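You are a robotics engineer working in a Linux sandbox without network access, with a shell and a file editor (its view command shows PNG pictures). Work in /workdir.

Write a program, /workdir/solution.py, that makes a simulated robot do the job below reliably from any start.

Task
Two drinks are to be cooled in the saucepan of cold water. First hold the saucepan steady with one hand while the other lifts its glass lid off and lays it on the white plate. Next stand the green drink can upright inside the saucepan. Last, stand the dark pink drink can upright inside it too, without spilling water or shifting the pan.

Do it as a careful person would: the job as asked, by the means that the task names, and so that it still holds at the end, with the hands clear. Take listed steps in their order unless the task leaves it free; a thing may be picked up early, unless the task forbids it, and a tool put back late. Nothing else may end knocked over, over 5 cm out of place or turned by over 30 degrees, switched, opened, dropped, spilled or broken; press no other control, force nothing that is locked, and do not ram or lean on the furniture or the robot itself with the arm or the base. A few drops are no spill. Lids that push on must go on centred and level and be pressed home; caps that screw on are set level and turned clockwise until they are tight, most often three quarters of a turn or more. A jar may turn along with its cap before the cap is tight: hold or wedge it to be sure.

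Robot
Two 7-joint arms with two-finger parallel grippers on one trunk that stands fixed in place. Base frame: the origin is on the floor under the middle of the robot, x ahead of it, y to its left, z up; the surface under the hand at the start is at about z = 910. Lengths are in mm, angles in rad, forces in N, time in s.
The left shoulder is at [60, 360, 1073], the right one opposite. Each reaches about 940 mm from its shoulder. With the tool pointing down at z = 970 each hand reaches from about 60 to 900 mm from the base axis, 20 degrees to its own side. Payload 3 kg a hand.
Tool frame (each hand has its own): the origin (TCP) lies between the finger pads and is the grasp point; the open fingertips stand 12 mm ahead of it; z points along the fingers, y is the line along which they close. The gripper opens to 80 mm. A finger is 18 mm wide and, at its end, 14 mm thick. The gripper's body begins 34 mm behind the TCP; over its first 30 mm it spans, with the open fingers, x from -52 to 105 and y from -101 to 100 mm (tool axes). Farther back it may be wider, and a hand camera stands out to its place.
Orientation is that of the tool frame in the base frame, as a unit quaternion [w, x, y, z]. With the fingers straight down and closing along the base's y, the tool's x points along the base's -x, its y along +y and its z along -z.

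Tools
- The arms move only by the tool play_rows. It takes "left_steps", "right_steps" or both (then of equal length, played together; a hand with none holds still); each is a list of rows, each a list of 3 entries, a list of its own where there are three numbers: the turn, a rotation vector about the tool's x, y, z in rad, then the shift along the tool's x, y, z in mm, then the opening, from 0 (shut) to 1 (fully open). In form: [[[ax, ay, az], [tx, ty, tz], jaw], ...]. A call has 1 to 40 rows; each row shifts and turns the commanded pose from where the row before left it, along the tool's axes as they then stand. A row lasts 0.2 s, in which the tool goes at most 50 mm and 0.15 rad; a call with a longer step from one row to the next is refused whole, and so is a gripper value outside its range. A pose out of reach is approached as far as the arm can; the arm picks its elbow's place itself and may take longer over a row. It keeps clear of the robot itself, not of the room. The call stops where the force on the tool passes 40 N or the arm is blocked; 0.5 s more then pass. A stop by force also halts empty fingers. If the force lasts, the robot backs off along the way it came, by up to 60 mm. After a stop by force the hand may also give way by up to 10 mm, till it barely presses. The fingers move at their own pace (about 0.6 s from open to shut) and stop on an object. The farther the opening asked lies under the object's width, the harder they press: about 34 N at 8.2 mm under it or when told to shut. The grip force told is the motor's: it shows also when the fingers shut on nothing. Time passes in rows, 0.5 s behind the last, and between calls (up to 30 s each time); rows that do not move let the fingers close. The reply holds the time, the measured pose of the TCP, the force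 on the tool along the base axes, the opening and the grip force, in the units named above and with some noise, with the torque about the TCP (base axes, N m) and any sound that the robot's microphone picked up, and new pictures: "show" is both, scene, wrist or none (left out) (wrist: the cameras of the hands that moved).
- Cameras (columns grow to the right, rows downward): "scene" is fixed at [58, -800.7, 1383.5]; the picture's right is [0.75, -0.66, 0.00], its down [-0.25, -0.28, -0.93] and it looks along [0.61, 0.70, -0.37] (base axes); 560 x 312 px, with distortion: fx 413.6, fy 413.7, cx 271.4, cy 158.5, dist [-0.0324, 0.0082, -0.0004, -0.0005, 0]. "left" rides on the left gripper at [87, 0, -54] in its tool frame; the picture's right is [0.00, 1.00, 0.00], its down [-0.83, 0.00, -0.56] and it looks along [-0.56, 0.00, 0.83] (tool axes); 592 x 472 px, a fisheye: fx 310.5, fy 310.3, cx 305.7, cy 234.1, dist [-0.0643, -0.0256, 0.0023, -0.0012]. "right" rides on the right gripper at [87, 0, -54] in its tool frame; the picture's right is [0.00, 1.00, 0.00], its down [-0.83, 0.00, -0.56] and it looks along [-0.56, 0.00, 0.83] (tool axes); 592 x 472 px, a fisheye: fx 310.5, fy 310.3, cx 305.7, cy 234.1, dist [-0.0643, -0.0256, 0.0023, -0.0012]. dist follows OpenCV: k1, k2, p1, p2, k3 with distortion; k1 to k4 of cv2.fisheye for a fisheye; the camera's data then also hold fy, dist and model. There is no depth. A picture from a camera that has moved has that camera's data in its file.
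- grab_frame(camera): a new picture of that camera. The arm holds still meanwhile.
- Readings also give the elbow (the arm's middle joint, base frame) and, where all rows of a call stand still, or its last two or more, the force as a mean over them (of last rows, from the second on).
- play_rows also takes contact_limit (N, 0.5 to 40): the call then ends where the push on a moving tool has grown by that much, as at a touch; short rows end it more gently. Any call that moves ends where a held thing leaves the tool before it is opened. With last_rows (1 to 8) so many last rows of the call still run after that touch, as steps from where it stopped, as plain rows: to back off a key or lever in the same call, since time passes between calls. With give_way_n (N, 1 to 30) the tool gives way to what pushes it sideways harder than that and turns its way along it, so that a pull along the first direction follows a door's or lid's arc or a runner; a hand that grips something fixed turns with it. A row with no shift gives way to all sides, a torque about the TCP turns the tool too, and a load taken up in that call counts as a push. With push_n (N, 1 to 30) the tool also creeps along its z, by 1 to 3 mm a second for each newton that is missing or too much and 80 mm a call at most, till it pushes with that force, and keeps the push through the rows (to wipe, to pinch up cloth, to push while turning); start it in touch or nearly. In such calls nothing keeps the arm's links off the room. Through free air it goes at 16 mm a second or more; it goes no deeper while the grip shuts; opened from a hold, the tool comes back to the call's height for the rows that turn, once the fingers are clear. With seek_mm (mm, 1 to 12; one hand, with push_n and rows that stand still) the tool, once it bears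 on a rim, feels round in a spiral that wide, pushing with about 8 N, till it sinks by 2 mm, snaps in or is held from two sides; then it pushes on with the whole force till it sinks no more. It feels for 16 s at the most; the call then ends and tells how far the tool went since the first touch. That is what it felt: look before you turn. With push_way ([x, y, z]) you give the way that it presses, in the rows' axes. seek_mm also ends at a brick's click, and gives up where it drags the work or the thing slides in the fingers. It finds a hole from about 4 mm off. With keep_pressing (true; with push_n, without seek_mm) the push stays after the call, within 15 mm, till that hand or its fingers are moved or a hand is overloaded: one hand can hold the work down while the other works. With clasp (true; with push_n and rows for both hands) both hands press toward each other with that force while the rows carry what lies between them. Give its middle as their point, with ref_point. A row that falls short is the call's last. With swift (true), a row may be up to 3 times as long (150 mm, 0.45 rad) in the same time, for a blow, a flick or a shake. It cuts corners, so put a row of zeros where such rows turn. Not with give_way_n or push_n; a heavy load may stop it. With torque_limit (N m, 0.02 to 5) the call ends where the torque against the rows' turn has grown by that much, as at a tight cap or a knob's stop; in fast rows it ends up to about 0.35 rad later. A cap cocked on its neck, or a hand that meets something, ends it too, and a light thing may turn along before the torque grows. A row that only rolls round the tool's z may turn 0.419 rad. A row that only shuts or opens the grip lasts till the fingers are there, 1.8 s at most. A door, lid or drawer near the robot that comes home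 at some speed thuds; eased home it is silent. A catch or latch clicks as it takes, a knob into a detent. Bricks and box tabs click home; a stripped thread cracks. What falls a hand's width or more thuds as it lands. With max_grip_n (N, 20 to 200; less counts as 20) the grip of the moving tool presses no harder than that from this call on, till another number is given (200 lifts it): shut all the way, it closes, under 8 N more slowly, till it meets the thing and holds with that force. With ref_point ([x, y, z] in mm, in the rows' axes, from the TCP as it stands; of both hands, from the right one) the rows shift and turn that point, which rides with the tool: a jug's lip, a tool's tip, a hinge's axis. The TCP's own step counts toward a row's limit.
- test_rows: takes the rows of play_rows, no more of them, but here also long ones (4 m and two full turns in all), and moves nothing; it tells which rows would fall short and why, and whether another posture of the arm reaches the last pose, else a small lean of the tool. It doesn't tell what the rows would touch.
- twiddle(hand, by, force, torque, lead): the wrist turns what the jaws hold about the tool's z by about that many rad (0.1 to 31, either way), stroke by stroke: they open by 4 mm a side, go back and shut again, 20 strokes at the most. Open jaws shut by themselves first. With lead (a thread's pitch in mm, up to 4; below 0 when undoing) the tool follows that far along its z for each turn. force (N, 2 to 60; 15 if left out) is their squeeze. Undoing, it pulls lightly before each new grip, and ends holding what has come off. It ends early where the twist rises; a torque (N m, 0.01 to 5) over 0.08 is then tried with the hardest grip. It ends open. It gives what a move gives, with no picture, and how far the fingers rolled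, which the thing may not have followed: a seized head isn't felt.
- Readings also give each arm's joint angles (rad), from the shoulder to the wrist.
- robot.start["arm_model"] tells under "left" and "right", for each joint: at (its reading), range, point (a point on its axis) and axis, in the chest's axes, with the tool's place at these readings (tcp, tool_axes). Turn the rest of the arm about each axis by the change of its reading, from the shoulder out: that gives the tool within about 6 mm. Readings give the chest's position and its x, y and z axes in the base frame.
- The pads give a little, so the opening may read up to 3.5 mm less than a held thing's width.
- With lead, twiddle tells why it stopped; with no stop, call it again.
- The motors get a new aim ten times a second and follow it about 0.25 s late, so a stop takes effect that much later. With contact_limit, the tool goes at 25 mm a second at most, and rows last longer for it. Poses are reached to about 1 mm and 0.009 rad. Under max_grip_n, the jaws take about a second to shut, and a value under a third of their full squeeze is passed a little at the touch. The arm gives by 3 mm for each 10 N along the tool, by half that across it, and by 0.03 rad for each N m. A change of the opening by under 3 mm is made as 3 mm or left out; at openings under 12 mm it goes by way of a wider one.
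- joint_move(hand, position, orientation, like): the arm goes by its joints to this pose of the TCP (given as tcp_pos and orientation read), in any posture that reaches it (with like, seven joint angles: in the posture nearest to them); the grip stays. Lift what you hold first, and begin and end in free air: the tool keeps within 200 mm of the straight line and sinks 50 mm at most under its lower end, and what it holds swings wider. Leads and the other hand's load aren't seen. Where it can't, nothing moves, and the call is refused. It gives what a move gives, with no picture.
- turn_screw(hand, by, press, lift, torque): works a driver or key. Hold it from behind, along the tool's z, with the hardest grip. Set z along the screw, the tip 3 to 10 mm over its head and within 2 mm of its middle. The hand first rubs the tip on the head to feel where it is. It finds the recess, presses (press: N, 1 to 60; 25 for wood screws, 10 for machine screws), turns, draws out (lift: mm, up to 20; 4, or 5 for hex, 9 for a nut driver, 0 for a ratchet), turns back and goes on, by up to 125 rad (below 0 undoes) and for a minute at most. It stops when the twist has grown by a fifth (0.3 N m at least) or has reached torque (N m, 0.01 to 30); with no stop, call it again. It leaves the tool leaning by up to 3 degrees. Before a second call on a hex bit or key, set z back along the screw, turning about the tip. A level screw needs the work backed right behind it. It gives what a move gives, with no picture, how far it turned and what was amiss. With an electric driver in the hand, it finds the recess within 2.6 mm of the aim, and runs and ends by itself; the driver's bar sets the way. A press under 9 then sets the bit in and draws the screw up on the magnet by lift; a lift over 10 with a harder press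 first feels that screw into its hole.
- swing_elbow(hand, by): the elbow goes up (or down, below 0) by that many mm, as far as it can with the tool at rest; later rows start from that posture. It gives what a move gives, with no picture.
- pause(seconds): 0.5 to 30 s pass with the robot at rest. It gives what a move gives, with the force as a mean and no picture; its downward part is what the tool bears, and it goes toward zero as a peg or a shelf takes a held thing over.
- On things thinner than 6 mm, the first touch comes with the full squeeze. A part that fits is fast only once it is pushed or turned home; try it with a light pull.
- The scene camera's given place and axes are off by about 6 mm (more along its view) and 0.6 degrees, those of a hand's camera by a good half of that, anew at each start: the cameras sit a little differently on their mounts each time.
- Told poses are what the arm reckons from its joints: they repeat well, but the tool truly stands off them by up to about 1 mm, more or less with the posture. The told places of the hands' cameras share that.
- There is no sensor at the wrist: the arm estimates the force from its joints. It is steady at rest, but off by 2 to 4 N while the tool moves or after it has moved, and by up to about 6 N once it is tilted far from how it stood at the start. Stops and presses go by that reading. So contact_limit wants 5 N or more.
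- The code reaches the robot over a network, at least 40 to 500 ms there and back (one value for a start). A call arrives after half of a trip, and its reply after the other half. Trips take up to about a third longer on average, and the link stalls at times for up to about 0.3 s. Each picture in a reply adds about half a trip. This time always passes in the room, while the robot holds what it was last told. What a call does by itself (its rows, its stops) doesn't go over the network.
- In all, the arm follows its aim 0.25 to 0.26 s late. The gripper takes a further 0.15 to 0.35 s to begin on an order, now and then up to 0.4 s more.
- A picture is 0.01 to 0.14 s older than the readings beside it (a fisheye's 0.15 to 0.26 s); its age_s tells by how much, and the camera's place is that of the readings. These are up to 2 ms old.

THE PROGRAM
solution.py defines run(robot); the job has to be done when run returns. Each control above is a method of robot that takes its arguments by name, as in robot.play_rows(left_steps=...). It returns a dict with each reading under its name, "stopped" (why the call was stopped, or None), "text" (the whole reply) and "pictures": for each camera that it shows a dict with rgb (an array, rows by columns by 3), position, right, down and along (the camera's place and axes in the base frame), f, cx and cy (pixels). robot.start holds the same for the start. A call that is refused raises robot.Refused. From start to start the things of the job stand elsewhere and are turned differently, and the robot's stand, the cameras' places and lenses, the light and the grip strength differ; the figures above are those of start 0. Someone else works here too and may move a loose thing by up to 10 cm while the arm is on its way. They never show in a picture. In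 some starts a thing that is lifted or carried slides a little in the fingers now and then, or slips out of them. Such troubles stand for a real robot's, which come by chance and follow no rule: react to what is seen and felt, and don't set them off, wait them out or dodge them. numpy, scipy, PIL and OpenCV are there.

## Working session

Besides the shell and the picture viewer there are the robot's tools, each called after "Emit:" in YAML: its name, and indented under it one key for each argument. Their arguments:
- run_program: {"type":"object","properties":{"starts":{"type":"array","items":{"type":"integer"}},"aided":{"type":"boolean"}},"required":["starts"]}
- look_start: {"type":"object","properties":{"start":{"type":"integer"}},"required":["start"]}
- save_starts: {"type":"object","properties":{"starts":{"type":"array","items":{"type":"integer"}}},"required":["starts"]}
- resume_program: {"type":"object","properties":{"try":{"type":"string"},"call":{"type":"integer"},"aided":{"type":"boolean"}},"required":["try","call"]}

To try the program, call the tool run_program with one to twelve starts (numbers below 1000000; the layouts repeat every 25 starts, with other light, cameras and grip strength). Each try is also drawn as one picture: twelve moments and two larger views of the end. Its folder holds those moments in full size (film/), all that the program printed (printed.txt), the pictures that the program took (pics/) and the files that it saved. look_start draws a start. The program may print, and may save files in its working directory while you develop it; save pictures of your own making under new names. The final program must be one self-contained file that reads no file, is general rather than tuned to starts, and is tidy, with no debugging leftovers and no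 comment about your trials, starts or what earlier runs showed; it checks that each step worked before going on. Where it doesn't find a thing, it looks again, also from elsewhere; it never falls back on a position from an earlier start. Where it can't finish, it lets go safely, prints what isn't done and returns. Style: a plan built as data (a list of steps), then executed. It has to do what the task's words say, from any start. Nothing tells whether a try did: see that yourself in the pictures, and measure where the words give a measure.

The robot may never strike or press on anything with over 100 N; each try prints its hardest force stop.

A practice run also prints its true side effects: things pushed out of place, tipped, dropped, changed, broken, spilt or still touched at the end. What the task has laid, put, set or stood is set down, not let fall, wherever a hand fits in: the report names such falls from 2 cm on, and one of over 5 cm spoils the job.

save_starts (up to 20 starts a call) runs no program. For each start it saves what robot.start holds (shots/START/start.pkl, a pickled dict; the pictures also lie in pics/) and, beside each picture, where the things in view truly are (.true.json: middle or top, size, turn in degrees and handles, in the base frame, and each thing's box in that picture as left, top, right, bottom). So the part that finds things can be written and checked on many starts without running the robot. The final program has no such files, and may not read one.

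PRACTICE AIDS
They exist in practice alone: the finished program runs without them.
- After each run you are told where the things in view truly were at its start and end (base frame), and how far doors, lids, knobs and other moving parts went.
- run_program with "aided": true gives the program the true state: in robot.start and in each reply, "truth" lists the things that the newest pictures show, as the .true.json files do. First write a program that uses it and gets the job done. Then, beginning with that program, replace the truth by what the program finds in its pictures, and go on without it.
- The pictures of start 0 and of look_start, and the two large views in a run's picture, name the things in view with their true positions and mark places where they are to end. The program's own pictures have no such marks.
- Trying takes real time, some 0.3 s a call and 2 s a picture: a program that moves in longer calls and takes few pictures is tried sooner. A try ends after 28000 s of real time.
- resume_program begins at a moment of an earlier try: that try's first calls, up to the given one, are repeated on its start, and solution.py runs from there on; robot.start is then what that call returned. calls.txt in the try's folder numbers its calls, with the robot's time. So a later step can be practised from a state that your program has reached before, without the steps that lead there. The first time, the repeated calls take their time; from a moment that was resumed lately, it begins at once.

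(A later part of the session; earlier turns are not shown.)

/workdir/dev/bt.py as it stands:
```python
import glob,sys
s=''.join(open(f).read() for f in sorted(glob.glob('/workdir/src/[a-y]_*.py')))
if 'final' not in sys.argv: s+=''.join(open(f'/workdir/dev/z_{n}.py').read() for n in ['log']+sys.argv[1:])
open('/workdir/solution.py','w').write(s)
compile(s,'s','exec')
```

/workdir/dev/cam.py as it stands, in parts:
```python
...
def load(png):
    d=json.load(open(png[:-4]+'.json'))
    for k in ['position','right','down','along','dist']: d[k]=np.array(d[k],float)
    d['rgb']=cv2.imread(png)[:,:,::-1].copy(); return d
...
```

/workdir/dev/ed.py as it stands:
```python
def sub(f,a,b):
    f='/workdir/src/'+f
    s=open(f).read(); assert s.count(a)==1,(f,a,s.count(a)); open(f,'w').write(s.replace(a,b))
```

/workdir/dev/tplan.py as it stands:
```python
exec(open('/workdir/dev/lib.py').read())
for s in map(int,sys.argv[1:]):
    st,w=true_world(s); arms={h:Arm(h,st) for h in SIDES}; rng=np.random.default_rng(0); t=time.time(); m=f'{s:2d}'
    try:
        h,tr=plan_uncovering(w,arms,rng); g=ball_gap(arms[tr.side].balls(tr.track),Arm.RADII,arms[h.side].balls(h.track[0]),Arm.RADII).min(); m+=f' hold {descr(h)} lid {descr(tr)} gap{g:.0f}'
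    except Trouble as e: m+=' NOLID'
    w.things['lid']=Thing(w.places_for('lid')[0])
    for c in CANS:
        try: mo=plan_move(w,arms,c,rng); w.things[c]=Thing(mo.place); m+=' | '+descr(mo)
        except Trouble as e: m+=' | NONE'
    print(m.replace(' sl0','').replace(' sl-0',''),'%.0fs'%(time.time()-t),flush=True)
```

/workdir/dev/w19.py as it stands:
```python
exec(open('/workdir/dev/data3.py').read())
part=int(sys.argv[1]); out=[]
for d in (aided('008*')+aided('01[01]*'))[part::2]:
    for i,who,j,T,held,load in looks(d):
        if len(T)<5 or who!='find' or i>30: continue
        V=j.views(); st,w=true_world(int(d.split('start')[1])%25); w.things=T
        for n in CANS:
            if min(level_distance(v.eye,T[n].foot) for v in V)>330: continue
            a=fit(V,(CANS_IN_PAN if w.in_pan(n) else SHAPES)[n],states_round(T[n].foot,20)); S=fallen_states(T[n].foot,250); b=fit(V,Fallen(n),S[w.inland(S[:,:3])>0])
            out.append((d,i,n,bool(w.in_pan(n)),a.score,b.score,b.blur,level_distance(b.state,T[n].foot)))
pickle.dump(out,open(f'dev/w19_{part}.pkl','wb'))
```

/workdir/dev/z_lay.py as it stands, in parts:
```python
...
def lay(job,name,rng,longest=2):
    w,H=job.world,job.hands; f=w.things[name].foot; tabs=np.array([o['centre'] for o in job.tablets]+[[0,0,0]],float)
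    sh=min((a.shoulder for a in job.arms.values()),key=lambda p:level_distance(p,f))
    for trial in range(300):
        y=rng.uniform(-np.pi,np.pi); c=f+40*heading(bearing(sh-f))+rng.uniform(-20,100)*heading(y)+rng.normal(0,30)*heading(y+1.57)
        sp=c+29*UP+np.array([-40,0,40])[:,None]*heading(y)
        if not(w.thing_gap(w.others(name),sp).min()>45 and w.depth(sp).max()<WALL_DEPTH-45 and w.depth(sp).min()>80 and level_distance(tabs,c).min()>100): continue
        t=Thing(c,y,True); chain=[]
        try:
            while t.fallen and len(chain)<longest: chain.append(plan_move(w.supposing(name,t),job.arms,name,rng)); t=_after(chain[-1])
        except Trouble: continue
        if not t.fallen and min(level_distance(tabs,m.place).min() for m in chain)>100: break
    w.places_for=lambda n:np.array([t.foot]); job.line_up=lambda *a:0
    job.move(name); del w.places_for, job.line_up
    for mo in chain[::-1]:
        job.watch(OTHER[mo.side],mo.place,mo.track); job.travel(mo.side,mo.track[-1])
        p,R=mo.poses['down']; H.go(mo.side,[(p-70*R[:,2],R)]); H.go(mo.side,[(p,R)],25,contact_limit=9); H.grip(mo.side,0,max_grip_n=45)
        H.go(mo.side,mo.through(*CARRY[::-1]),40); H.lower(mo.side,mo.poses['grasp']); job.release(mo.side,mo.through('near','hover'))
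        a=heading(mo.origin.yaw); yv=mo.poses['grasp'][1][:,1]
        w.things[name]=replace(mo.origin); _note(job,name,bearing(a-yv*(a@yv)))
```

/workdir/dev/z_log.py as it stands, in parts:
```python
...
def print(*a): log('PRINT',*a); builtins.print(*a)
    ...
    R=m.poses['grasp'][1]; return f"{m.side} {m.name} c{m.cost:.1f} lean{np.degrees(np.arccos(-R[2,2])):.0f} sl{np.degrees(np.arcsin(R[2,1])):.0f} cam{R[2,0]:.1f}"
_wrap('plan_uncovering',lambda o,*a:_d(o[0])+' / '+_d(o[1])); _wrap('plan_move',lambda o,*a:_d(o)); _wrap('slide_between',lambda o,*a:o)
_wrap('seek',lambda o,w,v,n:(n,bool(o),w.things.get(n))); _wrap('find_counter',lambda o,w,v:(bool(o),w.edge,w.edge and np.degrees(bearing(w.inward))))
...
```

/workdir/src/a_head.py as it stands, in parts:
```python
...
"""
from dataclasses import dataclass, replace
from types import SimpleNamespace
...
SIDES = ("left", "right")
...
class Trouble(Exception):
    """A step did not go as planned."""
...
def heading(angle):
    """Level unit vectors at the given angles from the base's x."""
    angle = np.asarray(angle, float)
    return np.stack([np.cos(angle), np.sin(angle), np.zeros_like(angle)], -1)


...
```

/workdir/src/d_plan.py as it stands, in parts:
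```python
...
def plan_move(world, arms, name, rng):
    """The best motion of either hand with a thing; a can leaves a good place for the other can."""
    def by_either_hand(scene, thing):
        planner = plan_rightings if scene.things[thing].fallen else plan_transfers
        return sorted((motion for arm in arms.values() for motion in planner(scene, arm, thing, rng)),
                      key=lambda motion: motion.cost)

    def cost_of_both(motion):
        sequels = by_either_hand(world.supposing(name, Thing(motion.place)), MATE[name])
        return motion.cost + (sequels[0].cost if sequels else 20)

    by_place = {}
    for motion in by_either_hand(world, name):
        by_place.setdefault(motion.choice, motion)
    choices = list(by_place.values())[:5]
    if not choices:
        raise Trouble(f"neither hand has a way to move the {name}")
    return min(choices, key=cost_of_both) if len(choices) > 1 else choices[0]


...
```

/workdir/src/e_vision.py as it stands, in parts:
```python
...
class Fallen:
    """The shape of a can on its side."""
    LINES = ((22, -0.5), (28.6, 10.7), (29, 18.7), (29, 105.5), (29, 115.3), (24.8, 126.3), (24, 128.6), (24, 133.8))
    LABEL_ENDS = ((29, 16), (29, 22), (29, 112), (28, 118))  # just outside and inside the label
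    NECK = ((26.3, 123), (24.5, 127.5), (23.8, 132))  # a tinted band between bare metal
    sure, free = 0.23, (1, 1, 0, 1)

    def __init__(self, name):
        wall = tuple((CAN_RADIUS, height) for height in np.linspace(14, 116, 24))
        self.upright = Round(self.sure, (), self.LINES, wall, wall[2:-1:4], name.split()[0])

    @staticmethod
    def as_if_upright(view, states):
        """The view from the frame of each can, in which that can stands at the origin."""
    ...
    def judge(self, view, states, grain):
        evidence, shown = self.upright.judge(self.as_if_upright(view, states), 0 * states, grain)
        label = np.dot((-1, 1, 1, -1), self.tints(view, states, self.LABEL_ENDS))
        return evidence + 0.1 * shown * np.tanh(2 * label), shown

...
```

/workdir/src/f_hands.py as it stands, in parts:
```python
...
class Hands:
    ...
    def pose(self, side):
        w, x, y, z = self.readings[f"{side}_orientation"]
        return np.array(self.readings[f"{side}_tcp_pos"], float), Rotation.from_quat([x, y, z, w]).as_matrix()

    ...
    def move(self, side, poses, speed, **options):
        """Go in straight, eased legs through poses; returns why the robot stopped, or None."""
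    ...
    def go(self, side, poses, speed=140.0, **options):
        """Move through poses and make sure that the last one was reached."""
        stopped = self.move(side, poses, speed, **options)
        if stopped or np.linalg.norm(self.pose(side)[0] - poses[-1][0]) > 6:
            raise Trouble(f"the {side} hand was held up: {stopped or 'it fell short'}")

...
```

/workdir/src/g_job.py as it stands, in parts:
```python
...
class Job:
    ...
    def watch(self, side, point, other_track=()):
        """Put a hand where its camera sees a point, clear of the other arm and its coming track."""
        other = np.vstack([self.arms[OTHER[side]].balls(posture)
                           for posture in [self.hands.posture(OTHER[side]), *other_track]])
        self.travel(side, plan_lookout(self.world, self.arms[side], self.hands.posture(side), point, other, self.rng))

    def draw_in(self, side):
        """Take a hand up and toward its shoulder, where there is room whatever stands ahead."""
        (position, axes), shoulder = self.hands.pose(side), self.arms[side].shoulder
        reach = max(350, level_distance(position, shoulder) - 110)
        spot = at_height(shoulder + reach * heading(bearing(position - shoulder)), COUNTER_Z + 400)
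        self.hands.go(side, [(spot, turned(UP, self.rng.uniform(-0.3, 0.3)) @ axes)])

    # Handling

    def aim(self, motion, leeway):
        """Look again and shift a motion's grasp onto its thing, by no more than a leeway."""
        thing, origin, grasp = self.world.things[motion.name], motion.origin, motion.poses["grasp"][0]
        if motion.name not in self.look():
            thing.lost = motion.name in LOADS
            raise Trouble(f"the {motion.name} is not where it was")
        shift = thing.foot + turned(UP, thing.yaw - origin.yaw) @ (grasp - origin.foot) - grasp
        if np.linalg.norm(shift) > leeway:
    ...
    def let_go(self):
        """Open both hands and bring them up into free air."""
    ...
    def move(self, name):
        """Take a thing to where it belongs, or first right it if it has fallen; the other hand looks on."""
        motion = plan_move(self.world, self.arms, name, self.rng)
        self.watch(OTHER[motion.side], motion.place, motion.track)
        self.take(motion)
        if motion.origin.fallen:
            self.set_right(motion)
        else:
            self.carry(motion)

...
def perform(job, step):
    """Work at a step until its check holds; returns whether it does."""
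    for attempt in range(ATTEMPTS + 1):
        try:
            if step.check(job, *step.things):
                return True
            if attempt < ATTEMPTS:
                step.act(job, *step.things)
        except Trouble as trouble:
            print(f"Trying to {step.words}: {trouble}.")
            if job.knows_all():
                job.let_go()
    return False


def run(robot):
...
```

```bash
cd /workdir && cat > /tmp/e.py <<'EOF'
import sys; sys.path.insert(0,'/workdir/dev')
from ed import sub
sub('e_vision.py','return evidence + 0.1 * shown * np.tanh(2 * label), shown','return evidence + 0.25 * shown * (label / (np.abs(label) + 0.1) - 0.45), shown')
sub('e_vision.py','sure, free = 0.23, (1, 1, 0, 1)','sure, free = 0.21, (1, 1, 0, 1)')
sub('a_head.py','from dataclasses','from contextlib import suppress\nfrom dataclasses')
sub('d_plan.py','''"""The best motion of either hand with a thing; a can leaves a good place for the other can."""''','''"""The best motion of either hand with a thing, or None; a can leaves a good place for the other can."""''')
sub('d_plan.py','''    if not choices:
        raise Trouble(f"neither hand has a way to move the {name}")
    return min(choices, key=cost_of_both) if len(choices) > 1 else choices[0]
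''','''    return min(choices, key=cost_of_both) if len(choices) > 1 else next(iter(choices), None)
''')
sub('g_job.py','''        motion = plan_move(self.world, self.arms, name, self.rng)
''','''        motion = plan_move(self.world, self.arms, name, self.rng)
        if motion is None:
            self.world.things[name].lost = True
            raise Trouble(f"neither hand has a way to move the {name}")
''')
sub('g_job.py','''    # Handling
''','''    def stand_back(self):
        """Bring each arm to its own side, where it can; one may first have to make way for the other."""
        for side in SIDES + SIDES[:1]:
            with suppress(Trouble):
                self.watch(side, self.arms[side].shoulder + 430 * heading(0))

    # Handling
''')
sub('g_job.py','''                job.let_go()
''','''                job.let_go()
                if attempt:
                    job.stand_back()
''')
sub('f_hands.py','''        """Move through poses and make sure that the last one was reached."""
        stopped = self.move(side, poses, speed, **options)
        if stopped or np.linalg.norm(self.pose(side)[0] - poses[-1][0]) > 6:
''','''        """Move through poses and make sure that the last one was reached, with a light touch at most."""
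        stopped = self.move(side, poses, speed, **options)
        if (stopped and "contact_limit" not in options) or np.linalg.norm(self.pose(side)[0] - poses[-1][0]) > 6:
''')
EOF
python3 /tmp/e.py; sed -i 's/while t.fallen and len(chain)<longest: chain.append(plan_move(w.supposing(name,t),job.arms,name,rng)); t=_after(chain\[-1\])/&/; s/except Trouble: continue/except AttributeError: continue/' dev/z_lay.py; sed -i "s/_wrap('plan_move',lambda o,\*a:_d(o))/_wrap('plan_move',lambda o,*a:o and _d(o))/" dev/z_log.py; sed -i "s/except Trouble as e: m+=' | NONE'/except AttributeError as e: m+=' | NONE'/" dev/tplan.py
(OMP_NUM_THREADS=1 timeout 250 python3 dev/w19.py 0 & OMP_NUM_THREADS=1 timeout 250 python3 dev/w19.py 1; wait); python3 - <<'EOF'
import pickle,numpy as np
R=sum([pickle.load(open(f'/workdir/dev/w19_{p}.pkl','rb')) for p in (0,1)],[])
for inp in (False,True):
    X=[r for r in R if r[3]==inp]; print(inp,len(X),np.percentile([r[4]-r[5] for r in X],[0,2,10,50]).round(2),np.percentile([r[5] for r in X],[50,90,100]).round(2))
for r in R:
    if r[4]-r[5]<0.03: print(r[:4],np.round(r[4:],2).tolist())
EOF
(OMP_NUM_THREADS=1 timeout 300 python3 dev/tplan.py $(seq 0 2 24) > /tmp/a & OMP_NUM_THREADS=1 timeout 300 python3 dev/tplan.py $(seq 1 2 24) >/tmp/b; wait); sort -n /tmp/a /tmp/b | sed 's/ cam[-0-9.]*//g; s/ h1[0-9]*//g'
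```

```text
False 43 [-0.12 -0.02  0.09  0.2 ] [0.26 0.3  0.36]
True 115 [0.03 0.06 0.12 0.19] [0.19 0.23 0.26]
('008_start7', 11, 'pink can', False) [0.0, 0.12, 5.46, 246.84]
('010_start8', 9, 'pink can', False) [0.28, 0.28, 2.72, 47.41]
 0 hold r c1.0 lean12 sl-10 lid l c0.6 lean27 gap45 | l c1.0 lean25 | l c1.2 lean26 18s
 1 hold r c0.6 lean1 lid l c0.3 lean0 gap61 | l c1.3 lean20 | l c1.3 lean30 16s
 2 hold r c0.9 lean6 sl5 lid l c0.3 lean4 gap59 | l c4.3 lean54 | r c2.0 lean18 15s
 3 hold r c1.6 lean7 lid l c0.6 lean22 gap52 | l c1.3 lean0 | l c1.3 lean22 19s
 4 hold r c0.6 lean0 lid l c0.4 lean13 gap58 | r c5.9 lean55 | l c1.2 lean28 19s
 5 hold r c1.4 lean1 lid l c1.0 lean31 gap45 | l c1.4 lean27 | r c2.6 lean46 19s
 6 hold r c3.8 lean44 sl-30 lid l c2.8 lean36 gap43 | l c1.7 lean45 | r c1.9 lean15 81s
 7 hold r c0.8 lean9 lid l c0.6 lean27 gap58 | l c1.1 lean23 | r c3.3 lean53 12s
 8 hold r c1.6 lean21 sl-19 lid l c1.1 lean27 gap54 | l c1.2 lean38 | r c3.5 lean51 13s
 9 hold r c0.6 lean7 lid l c0.5 lean13 gap55 | l c1.2 lean26 | l c1.4 lean35 18s
10 hold r c1.9 lean2 lid l c0.9 lean29 gap52 | l c1.1 lean20 | l c1.5 lean23 18s
11 hold r c0.6 lean1 lid l c0.3 lean0 gap61 | l c1.1 lean28 | r c1.4 lean35 16s
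12 hold r c3.7 lean51 sl-49 lid l c0.5 lean20 gap27 | l c1.1 lean26 | l c2.7 lean40 52s
13 hold r c1.7 lean21 sl-19 lid l c0.9 lean31 gap47 | l c1.2 lean20 | l c1.4 lean32 18s
14 hold r c6.4 lean62 sl59 lid l c1.9 lean24 gap43 | l c1.0 lean26 | r c2.7 lean35 78s
15 hold r c2.5 lean35 sl-35 lid l c0.5 lean22 gap52 | l c2.5 lean46 | r c1.8 lean35 8s
17 hold r c0.6 lean1 lid l c0.4 lean17 gap59 | l c1.4 lean35 | r c2.3 lean22 16s
19 hold l c1.5 lean22 lid r c0.6 lean5 gap59 | l c1.7 lean29 | l c1.5 lean34 20s
21 hold r c1.1 lean2 lid l c0.4 lean0 gap72 | l c1.1 lean0 | l c1.9 lean41 14s
23 hold r c1.2 lean17 lid l c0.6 lean17 gap51 | l c1.3 lean38 | r c2.0 lean21 10s
```

```bash
cd /workdir && cat dev/w16.py dev/w17.py; (OMP_NUM_THREADS=1 timeout 550 python3 dev/w16.py 0 & OMP_NUM_THREADS=1 timeout 550 python3 dev/w16.py 1; wait); python3 dev/w17.py | cut -c1-170; ls -la dev/w16_*
```

```text
exec(open('/workdir/dev/data2.py').read())
part=int(sys.argv[1]); out=[]
ds=[os.path.basename(d) for d in sorted(glob.glob('runs/0*')) if d>='runs/008' and os.path.exists(d+'/look01.pkl')]
everywhere = lattice(np.arange(160, 1100, 7), np.arange(-850, 850, 7), [COUNTER_Z], [0])
for d in ds[part::2]:
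    V=replay(d,0).views()+replay(d,1).views(); st,w=true_world(int(d.split('start')[1])%25)
    for n in ('lid','plate')+CANS:
        S=everywhere+[0,0,LID_SEAT*(n=='lid'),0]; f=w.things[n].foot; near=level_distance(S,f)<60
        a=fit(V,SHAPES[n],S[near]); b=fit(V,SHAPES[n],S[~near]); out.append((d,n,a.score,b.score,level_distance(a.state,f)))
    w2=World(); w2.things=w.things; ok=find_counter(w2,V); out.append((d,'counter',float(ok),0,abs(w2.edge-w.edge) if ok else 0))
pickle.dump(out,open(f'dev/w16_{part}.pkl','wb'))
import pickle,numpy as np
np.set_printoptions(precision=2,suppress=True)
R=sum([pickle.load(open(f'dev/w16_{p}.pkl','rb')) for p in (0,1)],[])
for n in ('lid','plate','green can','pink can','counter'):
    x=np.array([r[2:] for r in R if r[1]==n]); print(n,len(x),'true',np.sort(x[:,0])[:5],np.median(x[:,0]).round(2),'false',np.sort(x[:,1])[-4:],'margin',np.sort(x[:,0]-x[:,1])[:4],'err',x[:,2].max().round())
lid 56 true [0.36 0.36 0.37 0.37 0.38] 0.41 false [0.25 0.26 0.29 0.34] margin [0.04 0.12 0.13 0.13] err 5.0
plate 56 true [0.43 0.45 0.48 0.5  0.54] 0.58 false [0.26 0.26 0.27 0.27] margin [0.2  0.22 0.22 0.23] err 6.0
green can 56 true [0.35 0.35 0.38 0.38 0.39] 0.49 false [0.24 0.24 0.24 0.24] margin [0.12 0.14 0.17 0.17] err 8.0
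pink can 56 true [0.2  0.3  0.32 0.33 0.35] 0.45 false [0.23 0.23 0.26 0.27] margin [-0.02  0.1   0.14  0.15] err 13.0
counter 56 true [1. 1. 1. 1. 1.] 1.0 false [0. 0. 0. 0.] margin [1. 1. 1. 1.] err 6.0
-rw-r--r-- 1 agent agent 8954 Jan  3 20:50 dev/w16_0.pkl
-rw-r--r-- 1 agent agent 8959 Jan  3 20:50 dev/w16_1.pkl
```

```bash
cd /workdir && rm dev/w19_?.pkl; cat > dev/w19b.py <<'EOF'
import pickle,numpy as np
R=sum([pickle.load(open(f'/workdir/dev/w19_{p}.pkl','rb')) for p in (0,1)],[])
for inp in (False,True):
    X=[r for r in R if r[3]==inp]; print(inp,len(X),np.percentile([r[4]-r[5] for r in X],[0,2,10,50]).round(2),np.percentile([r[5] for r in X],[50,90,100]).round(2))
for r in R:
    if r[4]-r[5]<0.03: print(r[:4],np.round(r[4:],2).tolist())
EOF
export OMP_NUM_THREADS=1; ((python3 dev/w19.py 0; python3 dev/tplan.py 16 18 22 >/tmp/a) & (python3 dev/w19.py 1; python3 dev/tplan.py 20 24 >/tmp/b); wait); python3 dev/w19b.py; sort -n /tmp/a /tmp/b | sed 's/ cam[-0-9.]*//g; s/ h1[0-9]*//g'
```

```text
False 43 [-0.06  0.02  0.11  0.22] [0.24 0.29 0.33]
True 115 [0.04 0.07 0.14 0.21] [0.18 0.23 0.26]
('008_start7', 11, 'pink can', False) [0.0, 0.06, 9.54, 242.31]
16 hold l c2.4 lean40 sl40 lid r c0.6 lean0 gap44 | l c2.8 lean43 | l c1.8 lean31 39s
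18 hold l c1.9 lean29 lid r c0.4 lean7 gap46 | l c1.0 lean19 | r c2.2 lean32 19s
20 hold r c3.5 lean53 sl-53 lid l c0.4 lean0 gap54 | l c1.1 lean3 | l c1.7 lean35 15s
22 hold r c0.6 lean0 lid l c0.3 lean2 gap67 | r c1.6 lean28 | r c1.9 lean39 11s
24 hold r c4.4 lean51 sl-48 lid l c2.5 lean28 gap43 | l c1.8 lean33 | l c1.4 lean35 21s
```

```bash
cd /workdir && python3 dev/bt.py && grep -c truth solution.py && du -sh runs
```

```text
3
4.3G	runs
```

Emit:
run_program:
  starts: [100006,110012,120014,130020,140024,150016,160004,170002,180007,190008,200015,210022]

```text
start 100006: the program ran to its end; ended at 223 s after 80 calls; force stops 0; side effects: none; picture: runs/018_start100006/film.png
truly, at the start (base frame, mm): saucepan middle [501.0, -256.0, 959.0], turned 121.0 degrees; saucepan lid middle [544.0, -328.0, 1025.0], turned 121.0 degrees; greasy plate middle [626.0, 278.0, 920.0], turned -41.0 degrees; drink can middle [847.0, 58.0, 977.0], turned -49.0 degrees; drink can middle [772.0, -100.0, 977.0], turned 1.0 degrees
truly, at the end (base frame, mm): saucepan middle [502.0, -256.0, 959.0], turned 121.0 degrees; saucepan lid middle [626.0, 276.0, 952.0], turned -116.0 degrees; greasy plate middle [626.0, 278.0, 920.0], turned -41.0 degrees; drink can middle [545.0, -364.0, 982.0], turned 13.0 degrees; drink can middle [544.0, -291.0, 982.0], turned -34.0 degrees
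truly, parts that move: top kitchen sink unit drawer slides from 0 (shut) to 475 (open) mm: 0 at the start, 0 to 0 on the way, 0 at the end; second kitchen sink unit drawer slides from 0 (shut) to 475 (open) mm: 0 at the start, 0 to 0 on the way, 0 at the end; tap spout turns from 0 (shut) to 60 (open) degrees: 0 at the start, 0 to 0 on the way, 0 at the end; tap lever turns from 0 (shut) to 40 (open) degrees: -0 at the start, -0 to -0 on the way, -0 at the end
Done: the lid lies on the plate and both cans stand in the pan.

start 110012: the program ran to its end; ended at 269 s after 100 calls; force stops 0; side effects: none; picture: runs/018_start110012/film.png
truly, at the start (base frame, mm): saucepan middle [659.0, 111.0, 959.0], turned -1.0 degrees; saucepan lid middle [576.0, 113.0, 1025.0], turned -1.0 degrees; greasy plate middle [584.0, 344.0, 920.0], turned -103.0 degrees; drink can middle [875.0, 260.0, 977.0], turned -64.0 degrees; saucepan top [576.0, 113.0, 915.0], turned -1.0 degrees; drink can middle [892.0, 62.0, 977.0], turned 98.0 degrees; dishwasher tablet middle [780.0, -121.0, 917.0], turned 140.0 degrees; dishwasher tablet middle [780.0, -181.0, 917.0], turned 115.0 degrees; dishwasher tablet middle [780.0, -241.0, 917.0], turned 90.0 degrees
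truly, at the end (base frame, mm): saucepan middle [660.0, 111.0, 959.0], turned -3.0 degrees; saucepan lid middle [584.0, 346.0, 952.0], turned 22.0 degrees; greasy plate middle [583.0, 343.0, 920.0], turned -102.0 degrees; drink can middle [558.0, 147.0, 982.0], turned -105.0 degrees; drink can middle [593.0, 82.0, 982.0], turned 167.0 degrees
truly, parts that move: top kitchen sink unit drawer slides from 0 (shut) to 475 (open) mm: 0 at the start, 0 to 0 on the way, 0 at the end; tap lever turns from 0 (shut) to 40 (open) degrees: -0 at the start, -0 to -0 on the way, -0 at the end; tap spout turns from 0 (shut) to 60 (open) degrees: 0 at the start, 0 to 0 on the way, 0 at the end
Trying to hold the pan and lay its lid on the plate: the lid is not where it was.
Done: the lid lies on the plate and both cans stand in the pan.

start 120014: the program ran to its end; ended at 237 s after 80 calls; force stops 0; side effects: none; picture: runs/018_start120014/film.png
truly, at the start (base frame, mm): saucepan middle [530.0, -257.0, 959.0], turned 109.0 degrees; saucepan lid middle [557.0, -336.0, 1025.0], turned 109.0 degrees; greasy plate middle [673.0, 235.0, 920.0], turned -114.0 degrees; drink can middle [718.0, -147.0, 977.0], turned 89.0 degrees; saucepan top [557.0, -336.0, 915.0], turned 109.0 degrees; drink can middle [891.0, -271.0, 977.0], turned 44.0 degrees; dishwasher tablet middle [730.0, -340.0, 917.0], turned 90.0 degrees; dishwasher tablet middle [730.0, -280.0, 917.0], turned 115.0 degrees; dishwasher tablet middle [730.0, -220.0, 917.0], turned 140.0 degrees
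truly, at the end (base frame, mm): saucepan middle [531.0, -257.0, 959.0], turned 109.0 degrees; saucepan lid middle [673.0, 236.0, 952.0], turned 78.0 degrees; greasy plate middle [673.0, 235.0, 920.0], turned -114.0 degrees; drink can middle [540.0, -303.0, 982.0], turned 87.0 degrees; drink can middle [578.0, -367.0, 982.0], turned 135.0 degrees; dishwasher tablet middle [730.0, -340.0, 917.0], turned 90.0 degrees; tap spout middle [842.0, 604.0, 1182.0], turned to 0.0 degrees (shut 0.0, open 60.0); dishwasher tablet middle [730.0, -280.0, 917.0], turned 115.0 degrees; dishwasher tablet middle [730.0, -220.0, 917.0], turned 140.0 degrees
truly, parts that move: top kitchen sink unit drawer slides from 0 (shut) to 475 (open) mm: 0 at the start, 0 to 0 on the way, 0 at the end; second kitchen sink unit drawer slides from 0 (shut) to 475 (open) mm: 0 at the start, 0 to 0 on the way, 0 at the end; tap spout turns from 0 (shut) to 60 (open) degrees: 0 at the start, 0 to 0 on the way, 0 at the end; tap lever turns from 0 (shut) to 40 (open) degrees: -0 at the start, -0 to -0 on the way, -0 at the end
Done: the lid lies on the plate and both cans stand in the pan.

start 130020: the program ran to its end; ended at 396 s after 150 calls; force stops 0; side effects: dishwasher tablet was pushed out of place; picture: runs/018_start130020/film.png
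truly, at the start (base frame, mm): saucepan middle [711.0, 188.0, 959.0], turned -19.0 degrees; saucepan lid middle [633.0, 216.0, 1025.0], turned -19.0 degrees; greasy plate middle [348.0, 666.0, 920.0], turned 104.0 degrees; drink can middle [637.0, 511.0, 977.0], turned -48.0 degrees; saucepan top [633.0, 216.0, 915.0], turned -19.0 degrees; drink can middle [878.0, 499.0, 977.0], turned -163.0 degrees
truly, at the end (base frame, mm): saucepan middle [712.0, 188.0, 959.0], turned -20.0 degrees; saucepan lid middle [347.0, 667.0, 952.0], turned 79.0 degrees; greasy plate middle [348.0, 666.0, 920.0], turned 104.0 degrees; drink can middle [666.0, 198.0, 982.0], turned -77.0 degrees; saucepan top [634.0, 216.0, 915.0], turned -20.0 degrees; drink can middle [603.0, 236.0, 982.0], turned -161.0 degrees
truly, parts that move: top kitchen sink unit drawer slides from 0 (shut) to 475 (open) mm: 0 at the start, 0 to 0 on the way, 0 at the end; second kitchen sink unit drawer slides from 0 (shut) to 475 (open) mm: 0 at the start, 0 to 0 on the way, 0 at the end; bake-off oven door turns from 0 (shut) to 88 (open) degrees: -0 at the start, -0 to -0 on the way, -0 at the end; kitchen window handle turns from 0 (shut) to 90 (open) degrees: 0 at the start, 0 to 0 on the way, 0 at the end; kitchen window sash turns from 0 (shut) to 80 (open) degrees: 0 at the start, 0 to 0 on the way, 0 at the end
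Trying to stand the pink can in the pan: the load did not come to stand where it should.
Done: the lid lies on the plate and both cans stand in the pan.

start 140024: the program ran to its end; ended at 319 s after 127 calls; force stops 0; side effects: none; picture: runs/018_start140024/film.png
truly, at the start (base frame, mm): saucepan middle [509.0, -235.0, 959.0], turned 104.0 degrees; saucepan lid middle [530.0, -316.0, 1025.0], turned 104.0 degrees; greasy plate middle [786.0, 288.0, 920.0], turned -152.0 degrees; drink can middle [820.0, 100.0, 977.0], turned 90.0 degrees; saucepan top [530.0, -316.0, 915.0], turned 104.0 degrees; drink can middle [908.0, 97.0, 977.0], turned -142.0 degrees
truly, at the end (base frame, mm): saucepan middle [509.0, -235.0, 959.0], turned 105.0 degrees; saucepan lid middle [785.0, 286.0, 952.0], turned -149.0 degrees; greasy plate middle [786.0, 288.0, 920.0], turned -152.0 degrees; drink can middle [530.0, -353.0, 982.0], turned 147.0 degrees; drink can middle [531.0, -278.0, 982.0], turned 151.0 degrees; dishwasher tablet middle [780.0, -291.0, 917.0], turned 90.0 degrees; dishwasher tablet middle [780.0, -231.0, 917.0], turned 115.0 degrees
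truly, parts that move: top kitchen sink unit drawer slides from 0 (shut) to 475 (open) mm: 0 at the start, 0 to 0 on the way, 0 at the end; second kitchen sink unit drawer slides from 0 (shut) to 475 (open) mm: 0 at the start, 0 to 0 on the way, 0 at the end; tap lever turns from 0 (shut) to 40 (open) degrees: -0 at the start, -0 to -0 on the way, -0 at the end; tap spout turns from 0 (shut) to 60 (open) degrees: 0 at the start, 0 to 0 on the way, 0 at the end
Trying to stand the green can in the pan: the green can is not where it was.
Trying to stand the pink can in the pan: the pink can has slid in the fingers.
Done: the lid lies on the plate and both cans stand in the pan.

start 150016: the program ran to its end; ended at 237 s after 94 calls; force stops 0; side effects: none; picture: runs/018_start150016/film.png
truly, at the start (base frame, mm): saucepan middle [341.0, -106.0, 959.0], turned 141.0 degrees; saucepan lid middle [405.0, -159.0, 1025.0], turned 141.0 degrees; greasy plate middle [327.0, 238.0, 920.0], turned -77.0 degrees; drink can middle [752.0, -90.0, 977.0], turned -95.0 degrees; saucepan top [405.0, -159.0, 915.0], turned 141.0 degrees; drink can middle [617.0, 85.0, 977.0], turned -8.0 degrees; dishwasher tablet middle [580.0, -290.0, 917.0], turned 90.0 degrees; dishwasher tablet middle [580.0, -230.0, 917.0], turned 115.0 degrees; dishwasher tablet middle [580.0, -170.0, 917.0], turned 140.0 degrees; kitchen window handle middle [889.0, 157.0, 1574.0], turned to 0.0 degrees (shut 0.0, open 90.0)
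truly, at the end (base frame, mm): saucepan middle [342.0, -104.0, 959.0], turned 140.0 degrees; saucepan lid middle [328.0, 239.0, 952.0], turned -137.0 degrees; greasy plate middle [327.0, 239.0, 920.0], turned -77.0 degrees; drink can middle [408.0, -118.0, 982.0], turned -131.0 degrees; saucepan top [406.0, -157.0, 915.0], turned 140.0 degrees; drink can middle [405.0, -194.0, 982.0], turned 78.0 degrees
truly, parts that move: kitchen window handle turns from 0 (shut) to 90 (open) degrees: 0 at the start, 0 to 0 on the way, 0 at the end; top kitchen sink unit drawer slides from 0 (shut) to 475 (open) mm: 0 at the start, 0 to 0 on the way, 0 at the end; second kitchen sink unit drawer slides from 0 (shut) to 475 (open) mm: 0 at the start, 0 to 0 on the way, 0 at the end; tap spout turns from 0 (shut) to 60 (open) degrees: 0 at the start, 0 to 0 on the way, 0 at the end
Trying to stand the green can in the pan: the right arm has nowhere to look from.
Trying to stand the green can in the pan: the right arm has nowhere to look from.
Done: the lid lies on the plate and both cans stand in the pan.

start 160004: the program ran to its end; ended at 193 s after 84 calls; force stops 0; side effects: none; picture: runs/018_start160004/film.png
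truly, at the start (base frame, mm): saucepan middle [518.0, -342.0, 959.0], turned -90.0 degrees; saucepan lid middle [519.0, -259.0, 1025.0], turned -90.0 degrees; greasy plate middle [499.0, 18.0, 920.0], turned -108.0 degrees; drink can middle [926.0, -21.0, 977.0], turned 176.0 degrees; saucepan top [519.0, -259.0, 915.0], turned -90.0 degrees; drink can middle [784.0, 7.0, 977.0], turned 113.0 degrees; dishwasher tablet middle [730.0, -291.0, 917.0], turned 90.0 degrees; dishwasher tablet middle [730.0, -231.0, 917.0], turned 115.0 degrees; dishwasher tablet middle [730.0, -171.0, 917.0], turned 140.0 degrees
truly, at the end (base frame, mm): saucepan middle [518.0, -342.0, 959.0], turned -90.0 degrees; saucepan lid middle [500.0, 18.0, 952.0], turned -62.0 degrees; greasy plate middle [499.0, 18.0, 920.0], turned -108.0 degrees; drink can middle [499.0, -293.0, 982.0], turned -130.0 degrees; drink can middle [537.0, -228.0, 982.0], turned 30.0 degrees; dishwasher tablet middle [730.0, -291.0, 917.0], turned 90.0 degrees; dishwasher tablet middle [730.0, -231.0, 917.0], turned 115.0 degrees; dishwasher tablet middle [730.0, -171.0, 917.0], turned 140.0 degrees
truly, parts that move: top kitchen sink unit drawer slides from 0 (shut) to 475 (open) mm: 0 at the start, 0 to 0 on the way, 0 at the end; second kitchen sink unit drawer slides from 0 (shut) to 475 (open) mm: 0 at the start, 0 to 0 on the way, 0 at the end
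Done: the lid lies on the plate and both cans stand in the pan.

start 170002: the program ran to its end; ended at 340 s after 127 calls; force stops 0; side effects: none; picture: runs/018_start170002/film.png
truly, at the start (base frame, mm): saucepan middle [413.0, -209.0, 959.0], turned -89.0 degrees; saucepan lid middle [412.0, -126.0, 1025.0], turned -89.0 degrees; greasy plate middle [557.0, 152.0, 920.0], turned -171.0 degrees; drink can middle [826.0, 98.0, 977.0], turned 108.0 degrees; saucepan top [412.0, -126.0, 915.0], turned -89.0 degrees; drink can middle [718.0, -55.0, 977.0], turned 175.0 degrees; dishwasher tablet middle [630.0, -321.0, 917.0], turned 140.0 degrees; dishwasher tablet middle [630.0, -381.0, 917.0], turned 115.0 degrees; dishwasher tablet middle [630.0, -441.0, 917.0], turned 90.0 degrees; tap spout middle [742.0, 504.0, 1182.0], turned to 0.0 degrees (shut 0.0, open 60.0); tap lever middle [820.0, 444.0, 982.0], turned to -0.0 degrees (shut 0.0, open 40.0)
truly, at the end (base frame, mm): saucepan middle [411.0, -209.0, 959.0], turned -90.0 degrees; saucepan lid middle [556.0, 152.0, 952.0], turned -68.0 degrees; greasy plate middle [557.0, 152.0, 920.0], turned -171.0 degrees; drink can middle [410.0, -93.0, 982.0], turned 62.0 degrees; drink can middle [413.0, -166.0, 982.0], turned -134.0 degrees; dishwasher tablet middle [630.0, -321.0, 917.0], turned 140.0 degrees; dishwasher tablet middle [630.0, -381.0, 917.0], turned 115.0 degrees; tap spout middle [742.0, 504.0, 1182.0], turned to 0.0 degrees (shut 0.0, open 60.0); dishwasher tablet middle [630.0, -441.0, 917.0], turned 90.0 degrees
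truly, parts that move: tap spout turns from 0 (shut) to 60 (open) degrees: 0 at the start, 0 to 0 on the way, 0 at the end; tap lever turns from 0 (shut) to 40 (open) degrees: -0 at the start, -0 to -0 on the way, -0 at the end; kitchen window handle turns from 0 (shut) to 90 (open) degrees: 0 at the start, 0 to 0 on the way, 0 at the end; kitchen window sash turns from 0 (shut) to 80 (open) degrees: 0 at the start, 0 to 0 on the way, 0 at the end
Trying to stand the green can in the pan: the grip on the green can is not sound.
Trying to stand the green can in the pan: the left hand was held up: stopped in row 4 (left hand): the held thing left the tool.
Done: the lid lies on the plate and both cans stand in the pan.

start 180007: the program ran to its end; ended at 186 s after 81 calls; force stops 0; side effects: none; picture: runs/018_start180007/film.png
truly, at the start (base frame, mm): saucepan middle [537.0, -248.0, 959.0], turned -26.0 degrees; saucepan lid middle [462.0, -212.0, 1025.0], turned -26.0 degrees; greasy plate middle [576.0, 234.0, 920.0], turned -79.0 degrees; drink can middle [775.0, 76.0, 977.0], turned -110.0 degrees; saucepan top [462.0, -212.0, 915.0], turned -26.0 degrees; drink can middle [961.0, -254.0, 977.0], turned 98.0 degrees
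truly, at the end (base frame, mm): saucepan middle [538.0, -247.0, 959.0], turned -25.0 degrees; saucepan lid middle [576.0, 233.0, 952.0], turned 41.0 degrees; greasy plate middle [576.0, 234.0, 920.0], turned -79.0 degrees; drink can middle [443.0, -181.0, 982.0], turned -153.0 degrees; drink can middle [480.0, -244.0, 982.0], turned -143.0 degrees; dishwasher tablet middle [780.0, -231.0, 917.0], turned 115.0 degrees; dishwasher tablet middle [780.0, -171.0, 917.0], turned 140.0 degrees; dishwasher tablet middle [780.0, -291.0, 917.0], turned 90.0 degrees
truly, parts that move: top kitchen sink unit drawer slides from 0 (shut) to 475 (open) mm: 0 at the start, 0 to 0 on the way, 0 at the end; second kitchen sink unit drawer slides from 0 (shut) to 475 (open) mm: 0 at the start, 0 to 0 on the way, 0 at the end
Done: the lid lies on the plate and both cans stand in the pan.

start 190008: the program ran to its end; ended at 307 s after 132 calls; force stops 0; side effects: none; picture: runs/018_start190008/film.png
truly, at the start (base frame, mm): saucepan middle [485.0, -147.0, 959.0], turned 18.0 degrees; saucepan lid middle [406.0, -172.0, 1025.0], turned 18.0 degrees; greasy plate middle [686.0, 278.0, 920.0], turned -93.0 degrees; drink can middle [841.0, 233.0, 977.0], turned -95.0 degrees; saucepan top [406.0, -172.0, 915.0], turned 18.0 degrees; drink can middle [910.0, -168.0, 977.0], turned -35.0 degrees; dishwasher tablet middle [730.0, -291.0, 917.0], turned 90.0 degrees; dishwasher tablet middle [730.0, -231.0, 917.0], turned 115.0 degrees; dishwasher tablet middle [730.0, -171.0, 917.0], turned 140.0 degrees
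truly, at the end (base frame, mm): saucepan middle [485.0, -146.0, 959.0], turned 18.0 degrees; saucepan lid middle [686.0, 277.0, 952.0], turned 33.0 degrees; greasy plate middle [686.0, 278.0, 920.0], turned -93.0 degrees; drink can middle [387.0, -141.0, 982.0], turned -141.0 degrees; drink can middle [424.0, -208.0, 982.0], turned 39.0 degrees
truly, parts that move: top kitchen sink unit drawer slides from 0 (shut) to 475 (open) mm: 0 at the start, 0 to 0 on the way, 0 at the end; second kitchen sink unit drawer slides from 0 (shut) to 475 (open) mm: 0 at the start, 0 to 0 on the way, 0 at the end; tap lever turns from 0 (shut) to 40 (open) degrees: -0 at the start, -0 to -0 on the way, -0 at the end; tap spout turns from 0 (shut) to 60 (open) degrees: 0 at the start, 0 to 0 on the way, 0 at the end
Trying to stand the pink can in the pan: the grip on the pink can is not sound.
Trying to stand the pink can in the pan: the grip on the pink can is not sound.
Done: the lid lies on the plate and both cans stand in the pan.

start 200015: the program ran to its end; ended at 464 s after 190 calls; force stops 0; side effects: can cherry tipped; dishwasher tablet was pushed out of place; can cherry was dropped, not set down; picture: runs/018_start200015/film.png
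truly, at the start (base frame, mm): saucepan middle [356.0, -175.0, 959.0], turned -176.0 degrees; saucepan lid middle [439.0, -170.0, 1025.0], turned -176.0 degrees; greasy plate middle [777.0, 237.0, 920.0], turned 152.0 degrees; drink can middle [901.0, 7.0, 977.0], turned -178.0 degrees; saucepan top [439.0, -170.0, 915.0], turned -176.0 degrees; drink can middle [882.0, -259.0, 977.0], turned 130.0 degrees; dishwasher tablet middle [730.0, -291.0, 917.0], turned 90.0 degrees; dishwasher tablet middle [730.0, -231.0, 917.0], turned 115.0 degrees; dishwasher tablet middle [730.0, -171.0, 917.0], turned 140.0 degrees
truly, at the end (base frame, mm): saucepan middle [356.0, -176.0, 959.0], turned -176.0 degrees; saucepan lid middle [778.0, 235.0, 952.0], turned -77.0 degrees; greasy plate middle [777.0, 237.0, 920.0], turned 152.0 degrees; drink can middle [421.0, -137.0, 982.0], turned 80.0 degrees; saucepan top [439.0, -170.0, 915.0], turned -176.0 degrees; drink can middle [919.0, -138.0, 939.0], turned 15.0 degrees; dishwasher tablet middle [730.0, -231.0, 917.0], turned 115.0 degrees; dishwasher tablet middle [730.0, -291.0, 917.0], turned 90.0 degrees; dishwasher tablet middle [538.0, -209.0, 917.0], turned 110.0 degrees
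truly, parts that move: top kitchen sink unit drawer slides from 0 (shut) to 475 (open) mm: 0 at the start, 0 to 0 on the way, 0 at the end; second kitchen sink unit drawer slides from 0 (shut) to 475 (open) mm: 0 at the start, 0 to 0 on the way, 0 at the end; tap lever turns from 0 (shut) to 40 (open) degrees: -0 at the start, -0 to -0 on the way, -0 at the end; tap spout turns from 0 (shut) to 60 (open) degrees: 0 at the start, 0 to 0 on the way, 0 at the end
Trying to stand the pink can in the pan: the pink can is not where it was.
Trying to stand the pink can in the pan: the right hand was held up: stopped in row 10 (right hand): the held thing left the tool.
Trying to stand the pink can in the pan: neither hand has a way to move the pink can.
Trying to stand the pink can in the pan: neither hand has a way to move the pink can.
Trying to stand the pink can in the pan: neither hand has a way to move the pink can.
Trying to stand the pink can in the pan: neither hand has a way to move the pink can.
Trying to stand the pink can in the pan: neither hand has a way to move the pink can.
Trying to stand the pink can in the pan: neither hand has a way to move the pink can.
Trying to stand the pink can in the pan: neither hand has a way to move the pink can.
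Trying to stand the pink can in the pan: neither hand has a way to move the pink can.
Trying to stand the pink can in the pan: neither hand has a way to move the pink can.
Trying to stand the pink can in the pan: neither hand has a way to move the pink can.
Not done: stand the pink can in the pan; take the hands clear.

start 210022: the program ran to its end; ended at 322 s after 127 calls; force stops 0; side effects: none; picture: runs/018_start210022/film.png
truly, at the start (base frame, mm): saucepan middle [523.0, -198.0, 959.0], turned -121.0 degrees; saucepan lid middle [565.0, -127.0, 1025.0], turned -121.0 degrees; greasy plate middle [578.0, 182.0, 920.0], turned -80.0 degrees; drink can middle [888.0, -127.0, 977.0], turned -102.0 degrees; saucepan top [565.0, -127.0, 915.0], turned -121.0 degrees; drink can middle [931.0, -247.0, 977.0], turned 111.0 degrees
truly, at the end (base frame, mm): saucepan middle [522.0, -198.0, 959.0], turned -121.0 degrees; saucepan lid middle [578.0, 182.0, 952.0], turned -90.0 degrees; greasy plate middle [578.0, 182.0, 920.0], turned -80.0 degrees; drink can middle [600.0, -127.0, 982.0], turned -82.0 degrees; drink can middle [525.0, -127.0, 982.0], turned -175.0 degrees; dishwasher tablet middle [780.0, -170.0, 917.0], turned 140.0 degrees
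truly, parts that move: top kitchen sink unit drawer slides from 0 (shut) to 475 (open) mm: 0 at the start, 0 to 0 on the way, 0 at the end; second kitchen sink unit drawer slides from 0 (shut) to 475 (open) mm: 0 at the start, 0 to 0 on the way, 0 at the end
Trying to stand the pink can in the pan: the right hand was held up: stopped in row 6 (right hand): the held thing left the tool.
Done: the lid lies on the plate and both cans stand in the pan.
```

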